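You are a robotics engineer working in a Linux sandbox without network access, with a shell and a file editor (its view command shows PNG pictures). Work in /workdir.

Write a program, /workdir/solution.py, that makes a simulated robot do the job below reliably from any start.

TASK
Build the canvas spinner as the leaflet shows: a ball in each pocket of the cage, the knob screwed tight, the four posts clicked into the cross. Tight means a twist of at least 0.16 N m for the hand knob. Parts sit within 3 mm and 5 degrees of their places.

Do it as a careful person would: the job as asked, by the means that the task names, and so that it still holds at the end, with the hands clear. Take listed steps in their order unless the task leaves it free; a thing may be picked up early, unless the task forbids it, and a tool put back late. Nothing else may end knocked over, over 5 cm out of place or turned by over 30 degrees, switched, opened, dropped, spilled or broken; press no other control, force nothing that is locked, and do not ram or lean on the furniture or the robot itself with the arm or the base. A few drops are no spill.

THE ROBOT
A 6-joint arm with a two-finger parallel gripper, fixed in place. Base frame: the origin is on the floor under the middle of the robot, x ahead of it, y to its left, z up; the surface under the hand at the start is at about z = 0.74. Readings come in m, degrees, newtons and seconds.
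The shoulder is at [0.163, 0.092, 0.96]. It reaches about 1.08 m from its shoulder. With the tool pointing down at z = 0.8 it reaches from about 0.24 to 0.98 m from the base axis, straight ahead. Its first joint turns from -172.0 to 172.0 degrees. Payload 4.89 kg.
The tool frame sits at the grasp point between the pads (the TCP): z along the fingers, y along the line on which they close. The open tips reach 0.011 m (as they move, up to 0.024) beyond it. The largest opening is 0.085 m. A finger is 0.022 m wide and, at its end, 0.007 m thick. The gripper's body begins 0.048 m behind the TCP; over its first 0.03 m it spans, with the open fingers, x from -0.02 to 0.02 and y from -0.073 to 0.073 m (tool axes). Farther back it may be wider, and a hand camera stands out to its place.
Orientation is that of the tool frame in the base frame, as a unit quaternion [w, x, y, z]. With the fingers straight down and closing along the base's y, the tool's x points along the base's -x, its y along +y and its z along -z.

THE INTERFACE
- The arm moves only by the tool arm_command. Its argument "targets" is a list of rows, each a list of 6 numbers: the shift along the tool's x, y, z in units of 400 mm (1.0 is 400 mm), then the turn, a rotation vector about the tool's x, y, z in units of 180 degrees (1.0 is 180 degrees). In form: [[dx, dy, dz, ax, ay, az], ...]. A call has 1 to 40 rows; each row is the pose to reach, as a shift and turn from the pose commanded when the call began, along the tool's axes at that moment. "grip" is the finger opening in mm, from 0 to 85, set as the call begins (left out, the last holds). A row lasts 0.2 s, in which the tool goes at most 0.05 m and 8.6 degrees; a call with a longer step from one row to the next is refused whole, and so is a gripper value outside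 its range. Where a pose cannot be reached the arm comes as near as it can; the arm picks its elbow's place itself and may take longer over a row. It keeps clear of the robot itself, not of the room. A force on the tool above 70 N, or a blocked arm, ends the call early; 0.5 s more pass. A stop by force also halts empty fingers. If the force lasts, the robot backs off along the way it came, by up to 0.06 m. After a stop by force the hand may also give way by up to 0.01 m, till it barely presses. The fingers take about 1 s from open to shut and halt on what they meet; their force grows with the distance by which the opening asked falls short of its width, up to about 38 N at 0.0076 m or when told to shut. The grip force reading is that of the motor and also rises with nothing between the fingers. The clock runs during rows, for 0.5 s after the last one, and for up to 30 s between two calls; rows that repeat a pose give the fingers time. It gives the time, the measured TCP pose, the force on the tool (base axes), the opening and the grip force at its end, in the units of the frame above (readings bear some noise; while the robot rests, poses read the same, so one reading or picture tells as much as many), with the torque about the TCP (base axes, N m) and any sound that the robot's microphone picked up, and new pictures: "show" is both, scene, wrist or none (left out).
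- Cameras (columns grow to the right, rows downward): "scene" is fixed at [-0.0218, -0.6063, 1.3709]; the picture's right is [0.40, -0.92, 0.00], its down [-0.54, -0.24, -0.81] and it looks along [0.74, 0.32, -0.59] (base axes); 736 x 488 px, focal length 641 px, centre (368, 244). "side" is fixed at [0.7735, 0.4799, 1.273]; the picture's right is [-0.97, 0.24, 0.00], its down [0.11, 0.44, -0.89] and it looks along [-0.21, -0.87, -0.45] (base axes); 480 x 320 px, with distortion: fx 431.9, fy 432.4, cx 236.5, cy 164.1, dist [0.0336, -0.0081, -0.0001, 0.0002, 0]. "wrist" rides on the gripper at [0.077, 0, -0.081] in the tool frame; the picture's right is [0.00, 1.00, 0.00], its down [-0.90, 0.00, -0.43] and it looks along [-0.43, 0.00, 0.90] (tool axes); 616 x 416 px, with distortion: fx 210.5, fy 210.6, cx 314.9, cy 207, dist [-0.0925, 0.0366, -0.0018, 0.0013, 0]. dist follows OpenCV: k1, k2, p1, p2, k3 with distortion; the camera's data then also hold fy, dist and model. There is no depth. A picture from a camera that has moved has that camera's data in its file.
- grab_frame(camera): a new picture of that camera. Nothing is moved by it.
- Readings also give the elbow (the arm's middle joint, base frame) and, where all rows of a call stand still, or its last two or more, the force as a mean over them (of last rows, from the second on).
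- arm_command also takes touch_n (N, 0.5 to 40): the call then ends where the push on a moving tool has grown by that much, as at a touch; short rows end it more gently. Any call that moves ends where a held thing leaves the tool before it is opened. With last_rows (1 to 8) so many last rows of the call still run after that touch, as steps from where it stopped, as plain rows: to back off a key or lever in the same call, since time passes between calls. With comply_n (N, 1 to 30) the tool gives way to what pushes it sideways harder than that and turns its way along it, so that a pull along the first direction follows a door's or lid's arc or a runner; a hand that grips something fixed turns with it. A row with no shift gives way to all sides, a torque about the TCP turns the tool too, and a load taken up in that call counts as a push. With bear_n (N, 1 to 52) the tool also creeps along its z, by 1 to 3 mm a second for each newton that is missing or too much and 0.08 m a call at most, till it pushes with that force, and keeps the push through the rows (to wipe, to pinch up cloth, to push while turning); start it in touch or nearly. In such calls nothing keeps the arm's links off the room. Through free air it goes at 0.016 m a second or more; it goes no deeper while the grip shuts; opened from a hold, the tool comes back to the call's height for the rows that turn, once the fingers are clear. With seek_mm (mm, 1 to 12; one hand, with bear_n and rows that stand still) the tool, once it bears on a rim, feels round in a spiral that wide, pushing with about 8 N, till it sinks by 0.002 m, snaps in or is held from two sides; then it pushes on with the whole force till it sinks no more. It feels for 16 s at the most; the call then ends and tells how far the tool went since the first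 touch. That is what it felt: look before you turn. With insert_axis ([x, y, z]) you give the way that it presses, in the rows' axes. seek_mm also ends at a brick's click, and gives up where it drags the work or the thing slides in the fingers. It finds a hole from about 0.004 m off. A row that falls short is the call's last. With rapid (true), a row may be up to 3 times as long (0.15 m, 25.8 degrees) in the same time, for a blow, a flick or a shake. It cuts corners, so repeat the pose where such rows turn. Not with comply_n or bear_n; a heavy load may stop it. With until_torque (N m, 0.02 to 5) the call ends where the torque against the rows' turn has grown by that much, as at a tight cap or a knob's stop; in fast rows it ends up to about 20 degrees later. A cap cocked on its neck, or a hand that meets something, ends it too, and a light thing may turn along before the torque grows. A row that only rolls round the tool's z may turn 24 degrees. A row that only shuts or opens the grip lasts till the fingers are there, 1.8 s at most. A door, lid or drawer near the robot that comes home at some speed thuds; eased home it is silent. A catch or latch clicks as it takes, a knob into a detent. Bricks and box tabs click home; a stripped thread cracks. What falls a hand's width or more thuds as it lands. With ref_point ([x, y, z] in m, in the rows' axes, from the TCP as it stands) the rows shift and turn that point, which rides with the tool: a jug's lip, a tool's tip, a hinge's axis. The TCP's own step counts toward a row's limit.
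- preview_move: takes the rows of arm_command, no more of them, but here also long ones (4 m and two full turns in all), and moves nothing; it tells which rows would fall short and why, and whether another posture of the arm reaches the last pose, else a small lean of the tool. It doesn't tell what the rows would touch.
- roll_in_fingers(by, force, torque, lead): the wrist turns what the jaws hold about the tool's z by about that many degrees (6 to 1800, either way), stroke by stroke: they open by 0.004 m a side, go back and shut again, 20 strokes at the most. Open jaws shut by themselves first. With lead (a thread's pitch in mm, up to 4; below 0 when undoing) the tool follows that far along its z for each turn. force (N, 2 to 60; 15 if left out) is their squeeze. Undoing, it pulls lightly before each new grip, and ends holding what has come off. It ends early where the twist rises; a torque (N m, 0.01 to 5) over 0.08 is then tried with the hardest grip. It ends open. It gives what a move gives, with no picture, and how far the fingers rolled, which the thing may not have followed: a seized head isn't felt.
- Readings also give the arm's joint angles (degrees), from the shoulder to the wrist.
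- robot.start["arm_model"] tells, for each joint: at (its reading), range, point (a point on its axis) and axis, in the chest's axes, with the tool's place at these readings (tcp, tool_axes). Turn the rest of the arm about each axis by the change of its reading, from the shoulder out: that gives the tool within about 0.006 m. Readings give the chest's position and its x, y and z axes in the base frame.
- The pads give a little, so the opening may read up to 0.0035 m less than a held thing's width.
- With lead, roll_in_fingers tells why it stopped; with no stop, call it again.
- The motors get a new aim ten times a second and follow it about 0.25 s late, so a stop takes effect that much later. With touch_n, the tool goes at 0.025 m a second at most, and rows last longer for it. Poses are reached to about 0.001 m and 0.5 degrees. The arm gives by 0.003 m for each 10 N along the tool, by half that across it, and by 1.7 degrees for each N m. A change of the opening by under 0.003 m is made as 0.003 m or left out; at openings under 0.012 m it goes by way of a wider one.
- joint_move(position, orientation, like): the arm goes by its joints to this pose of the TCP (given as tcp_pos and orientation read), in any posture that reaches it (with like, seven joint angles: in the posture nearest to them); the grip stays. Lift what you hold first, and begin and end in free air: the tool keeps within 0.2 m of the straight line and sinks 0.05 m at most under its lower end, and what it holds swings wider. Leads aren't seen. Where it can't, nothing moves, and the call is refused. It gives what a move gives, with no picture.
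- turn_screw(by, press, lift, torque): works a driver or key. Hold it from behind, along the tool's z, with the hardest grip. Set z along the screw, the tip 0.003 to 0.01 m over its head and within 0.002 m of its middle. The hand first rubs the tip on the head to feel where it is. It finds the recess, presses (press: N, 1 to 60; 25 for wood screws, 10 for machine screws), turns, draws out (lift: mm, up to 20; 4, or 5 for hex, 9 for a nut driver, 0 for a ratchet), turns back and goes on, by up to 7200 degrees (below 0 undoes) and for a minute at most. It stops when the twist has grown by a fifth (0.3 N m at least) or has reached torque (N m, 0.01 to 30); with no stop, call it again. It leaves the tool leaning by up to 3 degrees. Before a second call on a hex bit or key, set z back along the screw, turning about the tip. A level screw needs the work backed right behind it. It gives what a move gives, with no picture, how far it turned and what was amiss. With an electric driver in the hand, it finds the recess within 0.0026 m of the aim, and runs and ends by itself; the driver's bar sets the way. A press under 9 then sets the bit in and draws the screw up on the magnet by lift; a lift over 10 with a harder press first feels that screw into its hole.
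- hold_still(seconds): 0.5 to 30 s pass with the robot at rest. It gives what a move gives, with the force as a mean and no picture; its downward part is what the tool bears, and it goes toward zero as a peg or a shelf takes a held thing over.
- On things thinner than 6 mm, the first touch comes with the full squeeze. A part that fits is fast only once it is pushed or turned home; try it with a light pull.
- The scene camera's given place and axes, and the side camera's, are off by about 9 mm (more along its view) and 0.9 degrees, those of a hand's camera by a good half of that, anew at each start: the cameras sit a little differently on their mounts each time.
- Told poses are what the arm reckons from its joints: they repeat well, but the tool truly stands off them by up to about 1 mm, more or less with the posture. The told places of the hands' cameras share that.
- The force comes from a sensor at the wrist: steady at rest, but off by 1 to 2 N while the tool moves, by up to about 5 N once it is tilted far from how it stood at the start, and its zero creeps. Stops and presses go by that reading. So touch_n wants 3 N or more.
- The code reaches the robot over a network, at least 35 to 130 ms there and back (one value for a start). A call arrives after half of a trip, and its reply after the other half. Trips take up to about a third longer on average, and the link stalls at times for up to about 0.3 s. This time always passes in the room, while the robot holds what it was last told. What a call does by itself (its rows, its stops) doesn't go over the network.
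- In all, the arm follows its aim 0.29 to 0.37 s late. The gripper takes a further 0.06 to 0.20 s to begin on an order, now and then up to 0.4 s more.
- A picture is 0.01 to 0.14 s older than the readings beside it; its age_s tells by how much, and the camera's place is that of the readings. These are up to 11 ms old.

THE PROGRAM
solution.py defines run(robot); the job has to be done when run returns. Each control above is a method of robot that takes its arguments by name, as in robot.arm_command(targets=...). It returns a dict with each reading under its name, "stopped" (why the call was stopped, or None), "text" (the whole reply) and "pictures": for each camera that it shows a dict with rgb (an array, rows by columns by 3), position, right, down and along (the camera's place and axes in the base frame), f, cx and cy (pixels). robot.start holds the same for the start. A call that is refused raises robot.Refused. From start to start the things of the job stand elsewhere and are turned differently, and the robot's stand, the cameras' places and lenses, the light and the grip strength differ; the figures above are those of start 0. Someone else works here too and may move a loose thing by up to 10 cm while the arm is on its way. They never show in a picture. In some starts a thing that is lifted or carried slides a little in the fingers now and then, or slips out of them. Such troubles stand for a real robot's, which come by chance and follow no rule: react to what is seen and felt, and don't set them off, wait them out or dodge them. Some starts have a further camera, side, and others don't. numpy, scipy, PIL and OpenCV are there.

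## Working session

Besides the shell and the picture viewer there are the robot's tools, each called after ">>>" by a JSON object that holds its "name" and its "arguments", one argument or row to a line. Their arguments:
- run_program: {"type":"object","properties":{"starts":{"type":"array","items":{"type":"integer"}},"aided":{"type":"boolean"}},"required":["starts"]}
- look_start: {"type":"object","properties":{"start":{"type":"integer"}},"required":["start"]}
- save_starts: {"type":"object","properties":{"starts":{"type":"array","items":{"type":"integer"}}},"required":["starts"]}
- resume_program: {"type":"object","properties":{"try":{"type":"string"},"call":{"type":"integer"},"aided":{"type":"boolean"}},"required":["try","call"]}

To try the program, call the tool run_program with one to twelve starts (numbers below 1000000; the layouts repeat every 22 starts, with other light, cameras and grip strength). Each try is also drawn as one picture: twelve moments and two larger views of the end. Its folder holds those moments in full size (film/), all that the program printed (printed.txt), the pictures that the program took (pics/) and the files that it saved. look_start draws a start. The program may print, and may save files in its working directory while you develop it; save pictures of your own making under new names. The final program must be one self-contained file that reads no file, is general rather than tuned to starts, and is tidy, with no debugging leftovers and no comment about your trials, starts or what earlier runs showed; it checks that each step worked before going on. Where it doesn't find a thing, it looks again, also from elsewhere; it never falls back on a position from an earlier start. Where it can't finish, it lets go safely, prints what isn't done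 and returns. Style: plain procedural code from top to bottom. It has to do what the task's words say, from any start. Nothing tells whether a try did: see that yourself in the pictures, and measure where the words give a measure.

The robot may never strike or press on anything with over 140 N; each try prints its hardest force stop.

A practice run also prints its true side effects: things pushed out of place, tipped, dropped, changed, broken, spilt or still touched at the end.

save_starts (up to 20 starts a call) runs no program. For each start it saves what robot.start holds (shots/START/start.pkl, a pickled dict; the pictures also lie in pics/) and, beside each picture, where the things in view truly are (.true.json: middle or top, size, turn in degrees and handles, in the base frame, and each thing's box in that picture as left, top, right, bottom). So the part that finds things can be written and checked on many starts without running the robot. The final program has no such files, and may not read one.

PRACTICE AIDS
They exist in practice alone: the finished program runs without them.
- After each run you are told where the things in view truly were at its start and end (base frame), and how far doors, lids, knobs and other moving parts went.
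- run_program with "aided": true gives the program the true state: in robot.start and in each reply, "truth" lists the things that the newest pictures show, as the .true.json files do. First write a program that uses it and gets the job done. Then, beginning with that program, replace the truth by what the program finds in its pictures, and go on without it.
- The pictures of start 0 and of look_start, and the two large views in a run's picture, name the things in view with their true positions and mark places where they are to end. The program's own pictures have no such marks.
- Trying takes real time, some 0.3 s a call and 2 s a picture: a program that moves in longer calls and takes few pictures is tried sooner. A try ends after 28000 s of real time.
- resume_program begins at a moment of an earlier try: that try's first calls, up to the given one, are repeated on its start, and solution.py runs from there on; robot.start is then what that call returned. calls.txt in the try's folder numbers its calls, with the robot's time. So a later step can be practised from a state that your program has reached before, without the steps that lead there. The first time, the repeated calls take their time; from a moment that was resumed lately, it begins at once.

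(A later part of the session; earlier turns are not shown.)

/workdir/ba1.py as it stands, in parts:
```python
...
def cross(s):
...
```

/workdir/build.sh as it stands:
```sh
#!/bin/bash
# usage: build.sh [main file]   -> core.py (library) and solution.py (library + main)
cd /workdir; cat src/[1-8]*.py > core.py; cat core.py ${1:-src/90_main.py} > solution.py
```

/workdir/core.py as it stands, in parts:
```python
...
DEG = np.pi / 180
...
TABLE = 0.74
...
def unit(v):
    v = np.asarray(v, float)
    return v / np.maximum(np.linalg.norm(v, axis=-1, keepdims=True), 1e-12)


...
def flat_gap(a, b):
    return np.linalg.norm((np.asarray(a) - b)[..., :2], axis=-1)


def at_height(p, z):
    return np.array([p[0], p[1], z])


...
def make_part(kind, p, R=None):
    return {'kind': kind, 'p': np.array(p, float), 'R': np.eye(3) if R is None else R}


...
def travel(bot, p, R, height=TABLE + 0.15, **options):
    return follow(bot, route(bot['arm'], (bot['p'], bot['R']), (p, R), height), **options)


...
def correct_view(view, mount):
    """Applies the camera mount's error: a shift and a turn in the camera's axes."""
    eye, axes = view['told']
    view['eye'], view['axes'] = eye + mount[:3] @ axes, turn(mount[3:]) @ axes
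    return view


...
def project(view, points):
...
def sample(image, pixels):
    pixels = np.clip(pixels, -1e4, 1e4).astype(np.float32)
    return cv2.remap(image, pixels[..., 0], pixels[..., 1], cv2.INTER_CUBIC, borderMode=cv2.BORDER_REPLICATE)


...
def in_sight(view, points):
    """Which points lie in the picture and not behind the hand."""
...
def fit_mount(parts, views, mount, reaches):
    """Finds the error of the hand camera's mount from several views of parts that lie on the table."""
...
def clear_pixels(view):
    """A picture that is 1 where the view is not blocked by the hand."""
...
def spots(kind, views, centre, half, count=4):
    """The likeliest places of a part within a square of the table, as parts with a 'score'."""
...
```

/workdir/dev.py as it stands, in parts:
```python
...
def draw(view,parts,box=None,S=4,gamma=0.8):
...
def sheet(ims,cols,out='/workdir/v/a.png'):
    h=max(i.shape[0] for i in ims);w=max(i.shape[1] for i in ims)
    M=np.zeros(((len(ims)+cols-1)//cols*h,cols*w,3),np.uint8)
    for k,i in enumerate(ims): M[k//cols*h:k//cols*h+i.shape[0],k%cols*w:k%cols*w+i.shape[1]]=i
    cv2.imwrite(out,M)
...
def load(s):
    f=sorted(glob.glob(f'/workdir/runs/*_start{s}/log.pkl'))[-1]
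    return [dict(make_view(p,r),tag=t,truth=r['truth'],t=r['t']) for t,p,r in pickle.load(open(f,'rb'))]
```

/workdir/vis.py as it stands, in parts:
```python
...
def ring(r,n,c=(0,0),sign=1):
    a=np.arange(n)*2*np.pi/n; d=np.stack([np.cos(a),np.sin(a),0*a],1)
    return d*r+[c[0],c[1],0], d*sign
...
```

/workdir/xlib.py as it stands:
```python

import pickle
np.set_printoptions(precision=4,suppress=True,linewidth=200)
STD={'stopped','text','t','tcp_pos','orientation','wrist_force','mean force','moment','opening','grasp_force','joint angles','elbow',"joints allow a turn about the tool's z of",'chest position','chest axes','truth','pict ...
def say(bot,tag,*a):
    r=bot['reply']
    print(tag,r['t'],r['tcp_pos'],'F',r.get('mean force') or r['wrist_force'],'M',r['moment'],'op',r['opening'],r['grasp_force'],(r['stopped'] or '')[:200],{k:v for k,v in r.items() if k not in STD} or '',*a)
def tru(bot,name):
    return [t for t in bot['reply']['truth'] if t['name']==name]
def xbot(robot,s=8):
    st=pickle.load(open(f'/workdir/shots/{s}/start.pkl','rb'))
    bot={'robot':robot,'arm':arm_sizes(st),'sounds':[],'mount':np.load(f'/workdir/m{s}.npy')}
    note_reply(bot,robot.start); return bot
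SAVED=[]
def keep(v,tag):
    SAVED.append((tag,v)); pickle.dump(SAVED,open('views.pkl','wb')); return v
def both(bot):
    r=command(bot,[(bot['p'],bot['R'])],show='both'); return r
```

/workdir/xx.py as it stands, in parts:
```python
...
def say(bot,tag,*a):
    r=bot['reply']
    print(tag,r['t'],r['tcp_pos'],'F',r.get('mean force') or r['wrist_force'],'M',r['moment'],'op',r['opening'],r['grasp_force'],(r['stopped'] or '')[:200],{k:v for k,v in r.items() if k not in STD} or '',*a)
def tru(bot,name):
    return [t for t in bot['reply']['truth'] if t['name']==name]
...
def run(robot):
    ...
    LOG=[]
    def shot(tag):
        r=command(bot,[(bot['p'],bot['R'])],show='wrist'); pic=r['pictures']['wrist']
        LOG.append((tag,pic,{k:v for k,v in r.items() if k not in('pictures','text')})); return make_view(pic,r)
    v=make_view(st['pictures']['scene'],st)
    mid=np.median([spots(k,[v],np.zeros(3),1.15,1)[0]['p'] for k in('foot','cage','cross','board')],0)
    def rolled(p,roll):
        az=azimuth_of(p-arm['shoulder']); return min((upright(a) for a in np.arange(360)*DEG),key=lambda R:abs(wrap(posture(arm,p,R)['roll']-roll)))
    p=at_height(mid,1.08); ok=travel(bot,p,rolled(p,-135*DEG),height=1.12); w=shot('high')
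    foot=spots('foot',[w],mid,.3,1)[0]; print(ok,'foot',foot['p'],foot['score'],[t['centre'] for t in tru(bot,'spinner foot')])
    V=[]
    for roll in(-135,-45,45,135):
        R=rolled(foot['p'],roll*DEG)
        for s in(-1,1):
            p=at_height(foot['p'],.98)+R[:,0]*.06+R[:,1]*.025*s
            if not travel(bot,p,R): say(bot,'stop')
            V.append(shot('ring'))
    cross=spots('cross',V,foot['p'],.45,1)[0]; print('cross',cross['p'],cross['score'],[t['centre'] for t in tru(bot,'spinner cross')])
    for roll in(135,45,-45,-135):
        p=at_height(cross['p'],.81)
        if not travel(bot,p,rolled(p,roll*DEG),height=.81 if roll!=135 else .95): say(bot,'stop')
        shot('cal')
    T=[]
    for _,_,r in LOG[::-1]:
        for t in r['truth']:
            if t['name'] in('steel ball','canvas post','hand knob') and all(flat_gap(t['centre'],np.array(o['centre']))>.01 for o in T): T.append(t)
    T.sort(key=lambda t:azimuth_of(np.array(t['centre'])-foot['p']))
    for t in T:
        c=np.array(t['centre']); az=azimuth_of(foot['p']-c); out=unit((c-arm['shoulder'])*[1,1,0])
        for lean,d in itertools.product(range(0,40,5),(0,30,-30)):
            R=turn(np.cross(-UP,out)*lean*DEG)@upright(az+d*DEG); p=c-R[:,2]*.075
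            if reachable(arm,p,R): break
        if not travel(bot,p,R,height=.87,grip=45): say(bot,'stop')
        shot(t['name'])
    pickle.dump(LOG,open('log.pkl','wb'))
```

View /workdir/v/a.png

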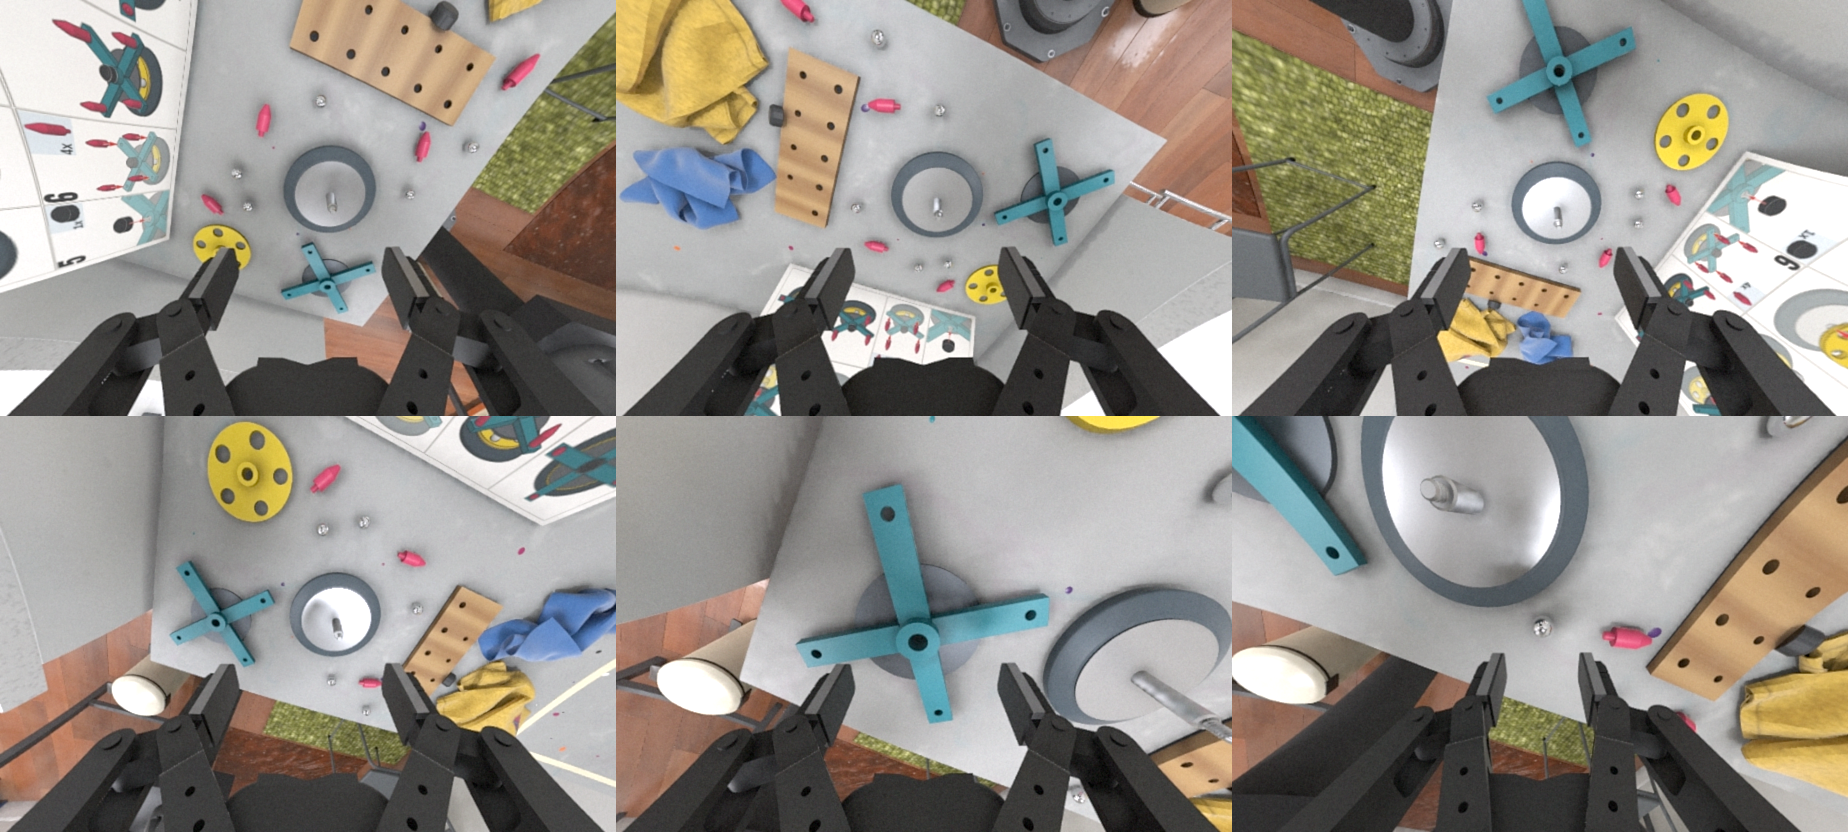

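```bash
cd /workdir && cat > src/45_relief.py <<'EOF'

def stereo_points(a, b):
    """Points of the surfaces that two views from side by side both show."""
    right = unit(b['eye'] - a['eye'])
    down = unit(np.cross(a['axes'][2], right))
    axes, f, base = np.array([right, down, np.cross(right, down)]), 190.0, np.linalg.norm(b['eye'] - a['eye'])
    columns, rows = np.meshgrid(np.arange(-400, 320), np.arange(-220, 200))
    ways = np.stack([columns / f, rows / f, np.ones(rows.shape)], -1) @ axes
    images, clear = [], []
    for view in a, b:
        pixels = project(view, view['eye'] + ways)
        images.append(np.clip(sample(view['rgb'], pixels) * 160, 0, 255).astype(np.uint8))
        inside = (np.abs(pixels - view['centre']) < view['centre'] - 12).all(-1)
        clear.append(inside & (sample(clear_pixels(view), pixels) > 0.5))
    matcher = cv2.StereoSGBM_create(0, 80, 5, P1=600, P2=2400, disp12MaxDiff=1, uniquenessRatio=15,
                                    speckleWindowSize=60, speckleRange=1)
    shift = matcher.compute(*images) / 16.0
    smooth = cv2.GaussianBlur(images[0].astype(np.float32), (0, 0), 1.0)
    marked = np.abs(cv2.Sobel(smooth, cv2.CV_32F, 1, 0)).max(-1) > 20
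    other = clear[1][rows + 220, np.clip(columns + 400 - shift.astype(int), 0, 719)]
    keep = clear[0] & other & marked & (shift > 8)
    return a['eye'] + ways[keep] * (f * base / shift[keep])[:, None]
EOF
./build.sh; cat > t2.py <<'EOF'
from dev import *
import sys,time
ims=[]
for s in (0,4):
    V=load(s); ring=V[1:9]; t0=time.time()
    f=spots('foot',ring,V[1]['tool'][0],.4,1)[0]
    P=[spots(k,ring,f['p'],.45,1)[0] for k in('foot','cage','cross','board')]
    print([round(p['score'],2) for p in P])
    mount,P2,q=fit_mount(P,ring,np.zeros(6),(8,6,4,3,2,2)); print(mount*1000,q,[p['p'] for p in P2])
    mount,P2,q=fit_mount(P2[1:3],V[1:13],mount,(8,6,4,3,2,2)); print(mount*1000,q,[p['p'] for p in P2],time.time()-t0)
    for k in range(4):
        pts=stereo_points(ring[2*k],ring[2*k+1])
        ij=((pts-f['p'])[:,:2]/.003+200).astype(int); ok=((ij>=0)&(ij<400)).all(1)
        H=np.full((400,400),-1.0); np.maximum.at(H,tuple(ij[ok].T),pts[ok,2]-TABLE)
        im=cv2.applyColorMap(np.clip((H+.03)/.25*255,0,255).astype(np.uint8),cv2.COLORMAP_TURBO); im[H==-1]=0; ims.append(im)
    print(time.time()-t0)
sheet(ims,4)
EOF
python3 t2.py
```

```text
[np.float32(1.0), np.float32(0.98), np.float32(1.0), np.float32(0.91)]
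[ 0.7038 -0.0687 11.0988 -0.5644  2.2862  0.1726] 0.8596750369276218 [array([ 0.6808, -0.3457,  0.7401]), array([ 0.9218, -0.3177,  0.74  ]), array([ 0.7646, -0.1861,  0.7399]), array([ 0.5452, -0.5043,  0.74  ])]
[ 0.3269 -0.5196 10.735   0.6727  1.4723 -0.0972] 0.8567876678269518 [array([ 0.9221, -0.3177,  0.7401]), array([ 0.7647, -0.1859,  0.7399])] 0.8627300262451172
1.5165870189666748
[np.float32(1.0), np.float32(1.0), np.float32(0.96), np.float32(0.98)]
[ 2.9244  0.3814 -5.7918  1.1631 -6.4987 -7.0578] 0.9017993290637389 [array([0.22  , 0.6948, 0.74  ]), array([0.0351, 0.8385, 0.74  ]), array([0.0399, 0.6218, 0.74  ]), array([0.4284, 0.6956, 0.74  ])]
[ 2.2518 -0.0885 -5.9132  2.2661 -8.2497 -5.2189] 0.8710751665080876 [array([0.0348, 0.8381, 0.74  ]), array([0.0403, 0.6216, 0.74  ])] 0.8512887954711914
1.4325823783874512
```

View /workdir/v/a.png

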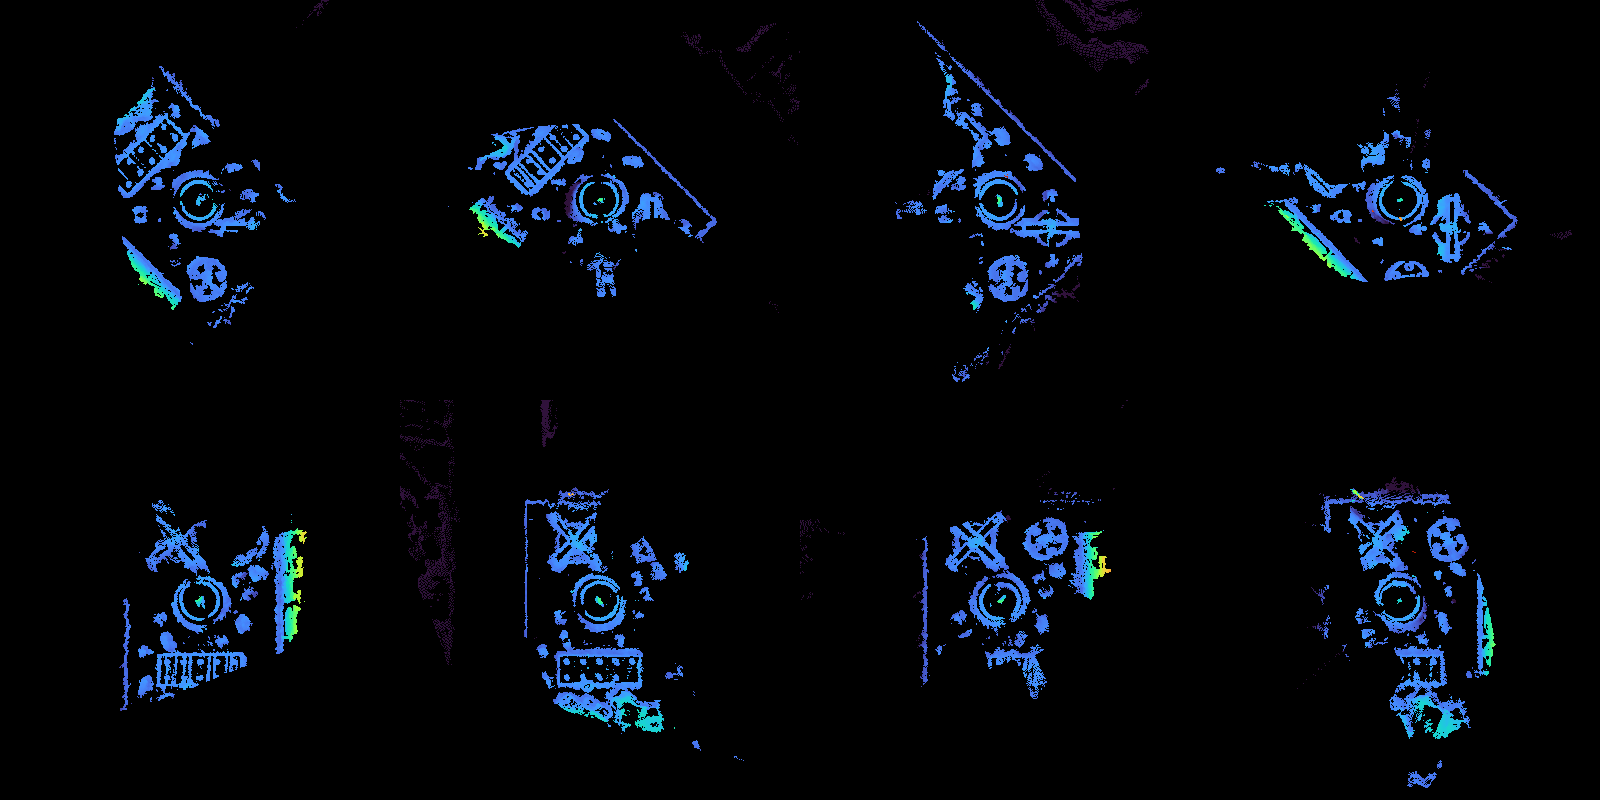

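```bash
cd /workdir && python3 - <<'EOF'
s=open('x4.py').read()
a=s.index("    p=at_height(mid,1.08)"); b=s.index("    V=[]")
s=s[:a]+"""    out=(mid-arm['shoulder'])*[1,1,0]; mid=mid-unit(out)*max(0,np.linalg.norm(out)-.66); W=[]
    for roll in(-135,-45,45,135):
        R=rolled(mid,roll*DEG)
        for s in(-1,1):
            p=at_height(mid,1.16)+R[:,1]*.035*s
            if not travel(bot,p,R): say(bot,'stop')
            W.append(shot('high'))
    foot=spots('foot',W,mid,.35,1)[0]; print('foot',foot['score'])
"""+s[b:]
s=s.replace("""    for roll in(-135,-45,45,135):
        R=rolled(foot['p'],roll*DEG)
        for s in(-1,1):
            p=at_height(foot['p'],.98)+R[:,0]*.06+R[:,1]*.025*s
            if not travel(bot,p,R): say(bot,'stop')
            V.append(shot('ring'))""","""    for roll in(135,45,-45,-135):
        R=rolled(foot['p'],roll*DEG)
        p=at_height(foot['p'],.98)+R[:,0]*.08
        if not travel(bot,p,R): say(bot,'stop')
        V.append(shot('ring'))""")
s=s.replace("for roll in(135,45,-45,-135):\n        p=at_height(cross['p'],.81)","for roll in(-135,-45,45,135):\n        p=at_height(cross['p'],.85)").replace("height=.81 if roll!=135 else .95","height=.85")
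s=s.replace("; print('cross',cross['p'],cross['score'],[t['centre'] for t in tru(bot,'spinner cross')])","").replace("p=c-R[:,2]*.075","p=c-R[:,2]*.105")
open('x4.py','w').write(s)
EOF
cat xlib.py x4.py > xx.py; ./build.sh xx.py
```

```text
(no output)
```

>>> {"name": "run_program", "arguments": {
  "starts": [0,4,5,14],
  "aided": true
}}

```text
start 0: the program ran to its end; ended at 91 s after 53 calls; force stops 0; side effects: none; picture: runs/010_start0/film.png
truly, at the start (base frame, m): spinner foot middle [0.681, -0.345, 0.778], turned -113.0 degrees; ball cage middle [0.922, -0.317, 0.748], turned -129.0 degrees; spinner cross middle [0.765, -0.185, 0.752], turned -90.0 degrees; steel ball middle [0.407, -0.414, 0.749], turned -74.0 degrees; steel ball middle [0.629, -0.466, 0.749], turned -134.0 degrees; steel ball middle [0.705, -0.6, 0.749], turned 42.0 degrees; steel ball middle [0.579, -0.649, 0.749], turned 75.0 degrees; steel ball middle [0.805, -0.415, 0.749], turned -137.0 degrees; hand knob middle [0.726, -0.521, 0.747], turned 150.0 degrees; canvas post middle [0.552, -0.42, 0.749], turned 141.0 degrees; canvas post middle [0.473, -0.518, 0.749], turned 48.0 degrees; canvas post middle [0.485, -0.337, 0.749], turned 57.0 degrees; canvas post middle [0.566, -0.239, 0.749], turned -121.0 degrees; parts board middle [0.546, -0.503, 0.746], turned -135.0 degrees
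truly, at the end (base frame, m): spinner foot middle [0.681, -0.345, 0.778], turned -113.0 degrees; ball cage middle [0.922, -0.317, 0.748], turned -129.0 degrees; spinner cross middle [0.765, -0.185, 0.752], turned -90.0 degrees; steel ball middle [0.407, -0.414, 0.749], turned -74.0 degrees; steel ball middle [0.629, -0.466, 0.749], turned -134.0 degrees; steel ball middle [0.705, -0.6, 0.749], turned 42.0 degrees; steel ball middle [0.579, -0.649, 0.749], turned 75.0 degrees; steel ball middle [0.805, -0.415, 0.749], turned -137.0 degrees; hand knob middle [0.726, -0.521, 0.747], turned 150.0 degrees; canvas post middle [0.552, -0.42, 0.749], turned 141.0 degrees; canvas post middle [0.473, -0.518, 0.749], turned 48.0 degrees; canvas post middle [0.485, -0.337, 0.749], turned 57.0 degrees; canvas post middle [0.566, -0.239, 0.749], turned -121.0 degrees; parts board middle [0.546, -0.503, 0.746], turned -135.0 degrees; yellow t-shirt middle [0.357, -0.586, 0.762], its own corners (two of the hem, then the upper outer ends) [[0.376, -0.534, 0.743], [0.359, -0.593, 0.742], [0.29, -0.565, 0.741], [0.469, -0.636, 0.741]], the middle of its top edge [0.35, -0.643, 0.742], 22% lying open; blue cloth middle [0.515, -0.711, 0.757], its own corners [[0.54, -0.722, 0.741], [0.493, -0.828, 0.763], [0.559, -0.695, 0.767], [0.554, -0.596, 0.742]], 31% lying open
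foot 0.9976003

start 4: the program ran to its end; ended at 95 s after 53 calls; force stops 0; side effects: none; picture: runs/010_start4/film.png
truly, at the start (base frame, m): spinner foot middle [0.22, 0.695, 0.778], turned 1.0 degrees; ball cage middle [0.035, 0.839, 0.748], turned 2.0 degrees; spinner cross middle [0.04, 0.622, 0.752], turned 45.0 degrees; steel ball middle [0.268, 0.572, 0.749], turned 42.0 degrees; steel ball middle [0.372, 0.523, 0.749], turned -33.0 degrees; steel ball middle [0.339, 0.761, 0.749], turned 157.0 degrees; steel ball middle [0.148, 0.813, 0.749], turned 113.0 degrees; steel ball middle [0.197, 0.843, 0.749], turned 163.0 degrees; hand knob middle [0.481, 0.661, 0.755], turned -33.0 degrees; canvas post middle [0.341, 0.594, 0.749], turned 18.0 degrees; canvas post middle [0.473, 0.528, 0.749], turned -104.0 degrees; canvas post middle [0.287, 0.826, 0.749], turned 4.0 degrees; canvas post middle [0.128, 0.871, 0.749], turned 60.0 degrees; parts board middle [0.428, 0.697, 0.746], turned 0.0 degrees
truly, at the end (base frame, m): spinner foot middle [0.22, 0.695, 0.778], turned 1.0 degrees; ball cage middle [0.035, 0.839, 0.748], turned 2.0 degrees; spinner cross middle [0.04, 0.622, 0.752], turned 45.0 degrees; steel ball middle [0.268, 0.572, 0.749], turned 42.0 degrees; steel ball middle [0.372, 0.523, 0.749], turned -33.0 degrees; steel ball middle [0.339, 0.761, 0.749], turned 157.0 degrees; steel ball middle [0.148, 0.813, 0.749], turned 113.0 degrees; steel ball middle [0.197, 0.843, 0.749], turned 163.0 degrees; hand knob middle [0.481, 0.661, 0.755], turned -33.0 degrees; canvas post middle [0.341, 0.594, 0.749], turned 18.0 degrees; canvas post middle [0.473, 0.528, 0.749], turned -104.0 degrees; canvas post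 middle [0.287, 0.826, 0.749], turned 4.0 degrees; canvas post middle [0.128, 0.871, 0.749], turned 60.0 degrees; spinner leaflet middle [0.23, 1.036, 0.873], turned 0.0 degrees; parts board middle [0.428, 0.697, 0.746], turned 0.0 degrees; date stamp middle [-0.23, 0.85, 0.948], turned 0.0 degrees
truly, parts that move: bottom right small drawer cabinet drawer slides from 0 (shut) to 125 (open) mm: 0 at the start, 0 to 0 on the way, 0 at the end
foot 0.981719

start 5: the program ran to its end; ended at 89 s after 53 calls; force stops 0; side effects: none; picture: runs/010_start5/film.png
truly, at the start (base frame, m): spinner foot middle [0.488, 0.418, 0.778], turned 10.0 degrees; ball cage middle [0.363, 0.607, 0.748], turned 10.0 degrees; spinner cross middle [0.29, 0.372, 0.752], turned 45.0 degrees; steel ball middle [0.468, 0.246, 0.749], turned -100.0 degrees; steel ball middle [0.629, 0.454, 0.762], turned 66.0 degrees; steel ball middle [0.695, 0.596, 0.749], turned 0.0 degrees; steel ball middle [0.636, 0.38, 0.762], turned 158.0 degrees; steel ball middle [0.534, 0.256, 0.749], turned 88.0 degrees; hand knob middle [0.534, 0.628, 0.747], turned -112.0 degrees; canvas post middle [0.677, 0.274, 0.749], turned 160.0 degrees; canvas post middle [0.621, 0.627, 0.749], turned -88.0 degrees; canvas post middle [0.548, 0.557, 0.749], turned 82.0 degrees; canvas post middle [0.489, 0.561, 0.749], turned 160.0 degrees
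truly, at the end (base frame, m): spinner foot middle [0.488, 0.418, 0.778], turned 10.0 degrees; ball cage middle [0.363, 0.607, 0.748], turned 10.0 degrees; spinner cross middle [0.29, 0.372, 0.752], turned 45.0 degrees; steel ball middle [0.468, 0.246, 0.749], turned -100.0 degrees; steel ball middle [0.629, 0.454, 0.762], turned 66.0 degrees; steel ball middle [0.695, 0.596, 0.749], turned 0.0 degrees; steel ball middle [0.636, 0.38, 0.762], turned 158.0 degrees; steel ball middle [0.534, 0.256, 0.749], turned 88.0 degrees; hand knob middle [0.534, 0.628, 0.747], turned -112.0 degrees; canvas post middle [0.677, 0.274, 0.749], turned 160.0 degrees; canvas post middle [0.621, 0.627, 0.749], turned -88.0 degrees; canvas post middle [0.548, 0.557, 0.749], turned 82.0 degrees; canvas post middle [0.489, 0.561, 0.749], turned 160.0 degrees; spinner leaflet middle [0.482, 0.784, 0.873], turned 0.0 degrees; parts board middle [0.67, 0.442, 0.746], turned 0.0 degrees; blue cloth middle [0.839, 0.567, 0.757], its own corners [[0.829, 0.592, 0.741], [0.937, 0.634, 0.763], [0.796, 0.587, 0.767], [0.73, 0.513, 0.742]], 31% lying open
foot 1.0

start 14: the program ran to its end; ended at 93 s after 53 calls; force stops 0; side effects: none; picture: runs/010_start14/film.png
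truly, at the start (base frame, m): spinner foot middle [0.015, 0.591, 0.778], turned 39.0 degrees; ball cage middle [-0.224, 0.556, 0.748], turned 115.0 degrees; spinner cross middle [-0.058, 0.397, 0.752], turned 90.0 degrees; steel ball middle [0.252, 0.534, 0.749], turned 138.0 degrees; steel ball middle [0.29, 0.57, 0.749], turned -33.0 degrees; steel ball middle [0.153, 0.547, 0.749], turned -88.0 degrees; steel ball middle [0.138, 0.621, 0.749], turned 132.0 degrees; steel ball middle [-0.059, 0.758, 0.749], turned -16.0 degrees; hand knob middle [0.214, 0.628, 0.76], turned -42.0 degrees; canvas post middle [0.075, 0.697, 0.749], turned 150.0 degrees; canvas post middle [0.151, 0.457, 0.749], turned -112.0 degrees; canvas post middle [0.344, 0.664, 0.749], turned -133.0 degrees; canvas post middle [0.104, 0.512, 0.749], turned -82.0 degrees
truly, at the end (base frame, m): spinner foot middle [0.015, 0.591, 0.778], turned 39.0 degrees; ball cage middle [-0.224, 0.556, 0.748], turned 115.0 degrees; spinner cross middle [-0.058, 0.397, 0.752], turned 90.0 degrees; steel ball middle [0.252, 0.534, 0.749], turned 138.0 degrees; steel ball middle [0.29, 0.57, 0.749], turned -33.0 degrees; steel ball middle [0.153, 0.547, 0.749], turned -88.0 degrees; steel ball middle [0.138, 0.621, 0.749], turned 132.0 degrees; steel ball middle [-0.059, 0.758, 0.749], turned -16.0 degrees; hand knob middle [0.214, 0.628, 0.76], turned -42.0 degrees; canvas post middle [0.075, 0.697, 0.749], turned 150.0 degrees; canvas post middle [0.151, 0.457, 0.749], turned -112.0 degrees; canvas post middle [0.344, 0.664, 0.749], turned -133.0 degrees; canvas post middle [0.104, 0.512, 0.749], turned -82.0 degrees; spinner leaflet middle [-0.216, 0.824, 0.873], turned 45.0 degrees; parts board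 middle [0.161, 0.716, 0.746], turned 45.0 degrees; blue cloth middle [0.192, 0.924, 0.757], its own corners [[0.167, 0.934, 0.741], [0.214, 1.04, 0.763], [0.148, 0.907, 0.767], [0.153, 0.808, 0.742]], 31% lying open
foot 0.9965201
```

```bash
cd /workdir; cat > t2.py <<'EOF'
from dev import *
import sys,time
ims=[]
for s in (0,4,5,14):
    V=load(s); high=V[:8]; ring=V[8:12]; t0=time.time()
    f=spots('foot',ring,V[8]['tool'][0],.4,1)[0]
    P=[spots(k,ring,f['p'],.45,1)[0] for k in('foot','cage','cross','board')]
    print([round(float(p['score']),2) for p in P])
    mount,P2,q=fit_mount(P,ring+high,np.zeros(6),(8,6,4,3,2,2)); print(mount*1000,q)
    mount,P2,q=fit_mount(P2[1:3],V[:16],mount,(8,6,4,3,2,2)); print(mount*1000,q,[p['p'] for p in P2],time.time()-t0)
    for k in range(4):
        pts=stereo_points(high[2*k],high[2*k+1])
        ij=((pts-f['p'])[:,:2]/.004+175).astype(int); ok=((ij>=0)&(ij<350)).all(1)
        H=np.full((350,350),-1.0); np.maximum.at(H,tuple(ij[ok].T),pts[ok,2]-TABLE)
        im=cv2.applyColorMap(np.clip((H+.03)/.33*255,0,255).astype(np.uint8),cv2.COLORMAP_TURBO); im[H==-1]=0; ims.append(im)
    print(time.time()-t0)
sheet(ims,4)
EOF
python3 t2.py
```

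```text
[1.0, 0.99, 1.0, 0.91]
[ 0.5861 -0.155  11.2727 -0.2149  1.7144 -0.0159] 0.8699673558215452
[ 0.1688 -0.3462 10.6214  0.2468  0.6832  0.559 ] 0.8531107738998482 [array([ 0.9222, -0.3177,  0.7401]), array([ 0.7646, -0.1859,  0.7399])] 0.7617590427398682
1.4371721744537354
[1.0, 1.0, 0.96, 0.98]
[ 2.9535 -0.0025 -5.5699  2.4318 -7.0861 -5.3223] 0.8931413414172035
[ 2.1489 -0.2244 -5.9795  3.0883 -8.7534 -5.4394] 0.8745449453934472 [array([0.035 , 0.8381, 0.74  ]), array([0.0403, 0.6214, 0.74  ])] 0.7466037273406982
1.3927087783813477
[1.0, 0.99, 1.0, 0.99]
[ 2.9726  0.3006  3.6801 -5.3602 12.2587 -7.0487] 0.9211831385051363
[ 2.6908  0.2681  3.1848 -5.1638 11.8294 -6.8998] 0.8963322218854198 [array([0.364, 0.607, 0.74 ]), array([0.2905, 0.3718, 0.74  ])] 0.7609844207763672
1.3951201438903809
[0.98, 1.0, 0.98, 0.92]
[  4.0366   5.5502  -3.8307   2.6065   6.8197 -12.617 ] 0.9131886477462438
[  3.0998   5.4949  -4.4783   2.8495   4.7869 -11.5789] 0.8676789587852495 [array([-0.2235,  0.5569,  0.7401]), array([-0.0577,  0.3975,  0.7399])] 0.7699143886566162
1.400416374206543
```

View /workdir/v/a.png

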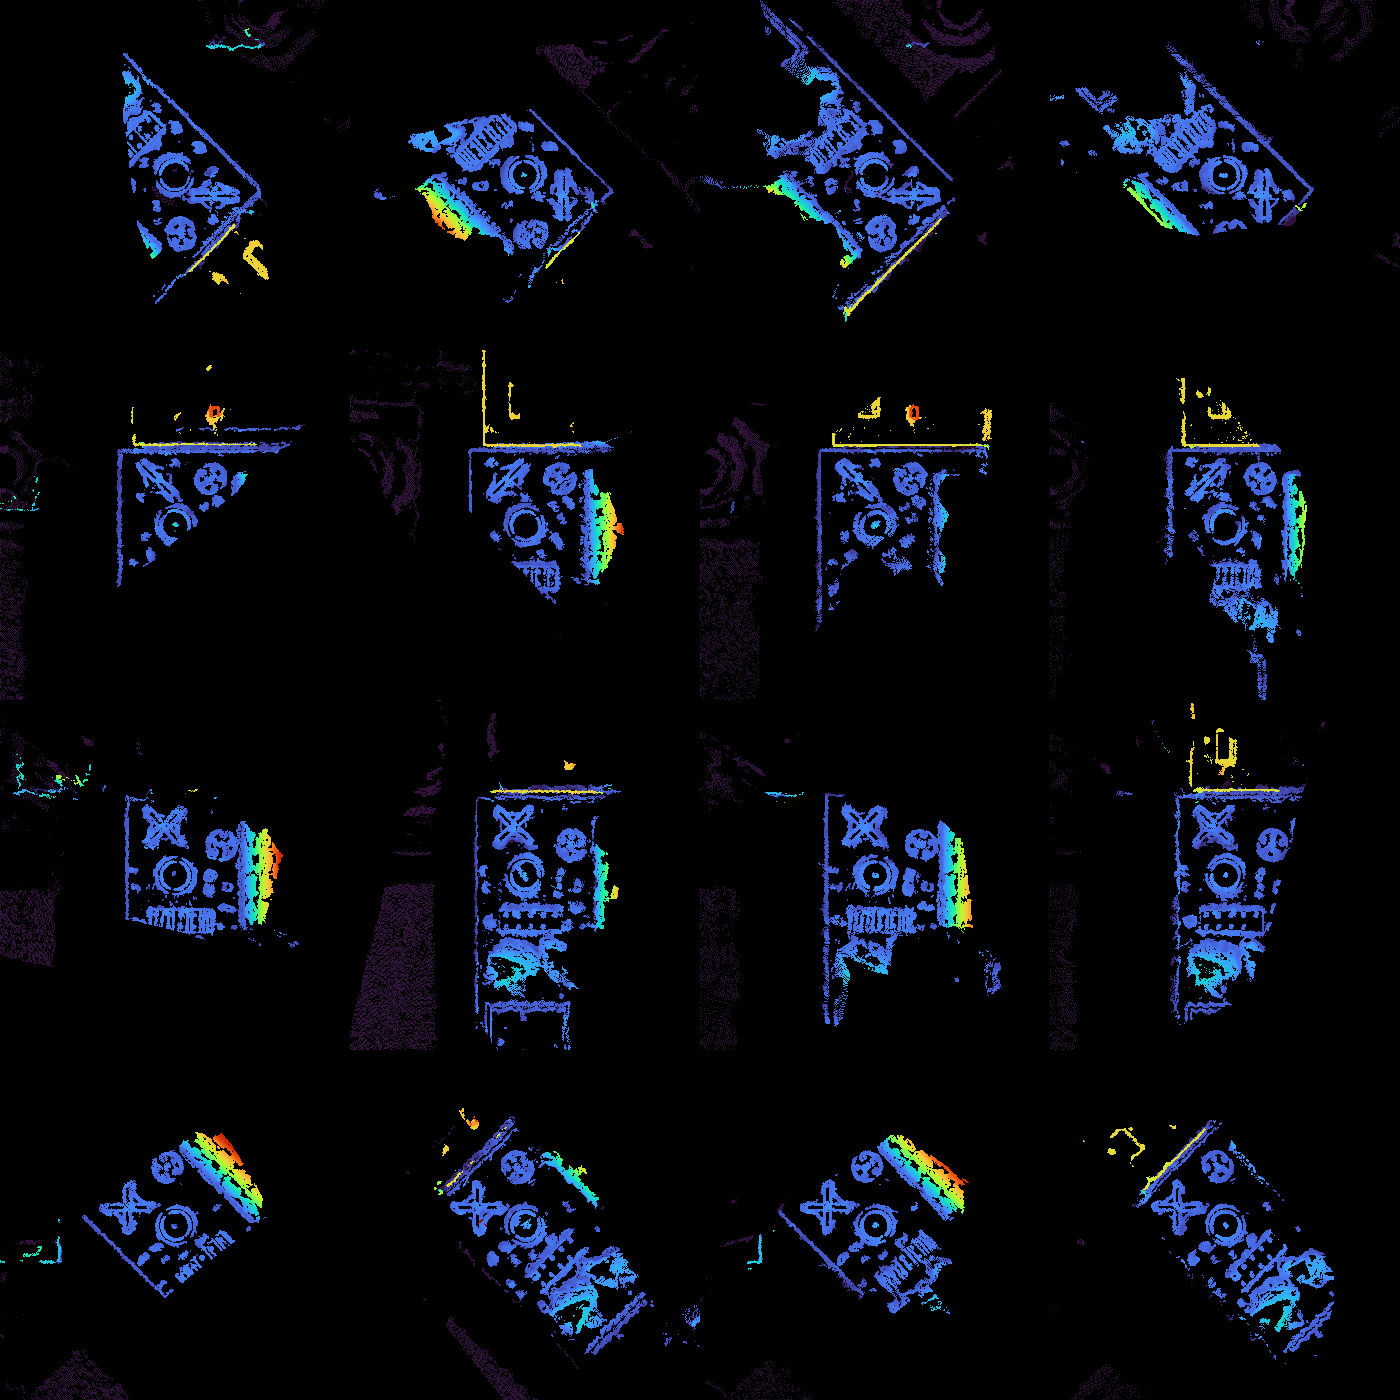

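```bash
cd /workdir && cat >> dev.py <<'EOF'
def calibrated(s):
    V=load(s); ring=V[8:12]
    f=spots('foot',ring,V[8]['tool'][0],.4,1)[0]
    P=[spots(k,ring,f['p'],.45,1)[0] for k in('foot','cage','cross','board')]
    mount,P,q=fit_mount(P,V[:12],np.zeros(6),(8,6,4,3,2,2))
    mount,P2,q=fit_mount(P[1:3],V[:16],mount,(4,3,2,2))
    for v in V: correct_view(v,mount)
    T=[]
    for v in V:
        for t in v['truth']:
            if t['name'] in('steel ball','canvas post','hand knob') and all(flat_gap(t['centre'],np.array(o['centre']))>.01 for o in T): T.append(t)
    return V,P,T
EOF
cat > t2.py <<'EOF'
from dev import *
ims=[]
for s in (0,4,5,14):
    V,P,T=calibrated(s)
    for t in [t for t in T if t['name']=='steel ball'][:2]+[t for t in T if t['name']=='hand knob']:
        c=np.array(t['centre']); near=min(V[16:],key=lambda v:flat_gap(v['tool'][0],c))
        b=make_part('ball',c)
        for v in V[8:12]+[near]:
            im=draw(dict(v),[b],40,3); 
            ims.append(draw(v,[],tuple(np.r_[project(v,c)-20,project(v,c)+20].astype(int)),4)[:156,:156] if in_sight(v,c[None])[0] else np.zeros((156,156,3),np.uint8))
sheet(ims,10)
EOF
python3 t2.py
```

```text
(no output)
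```

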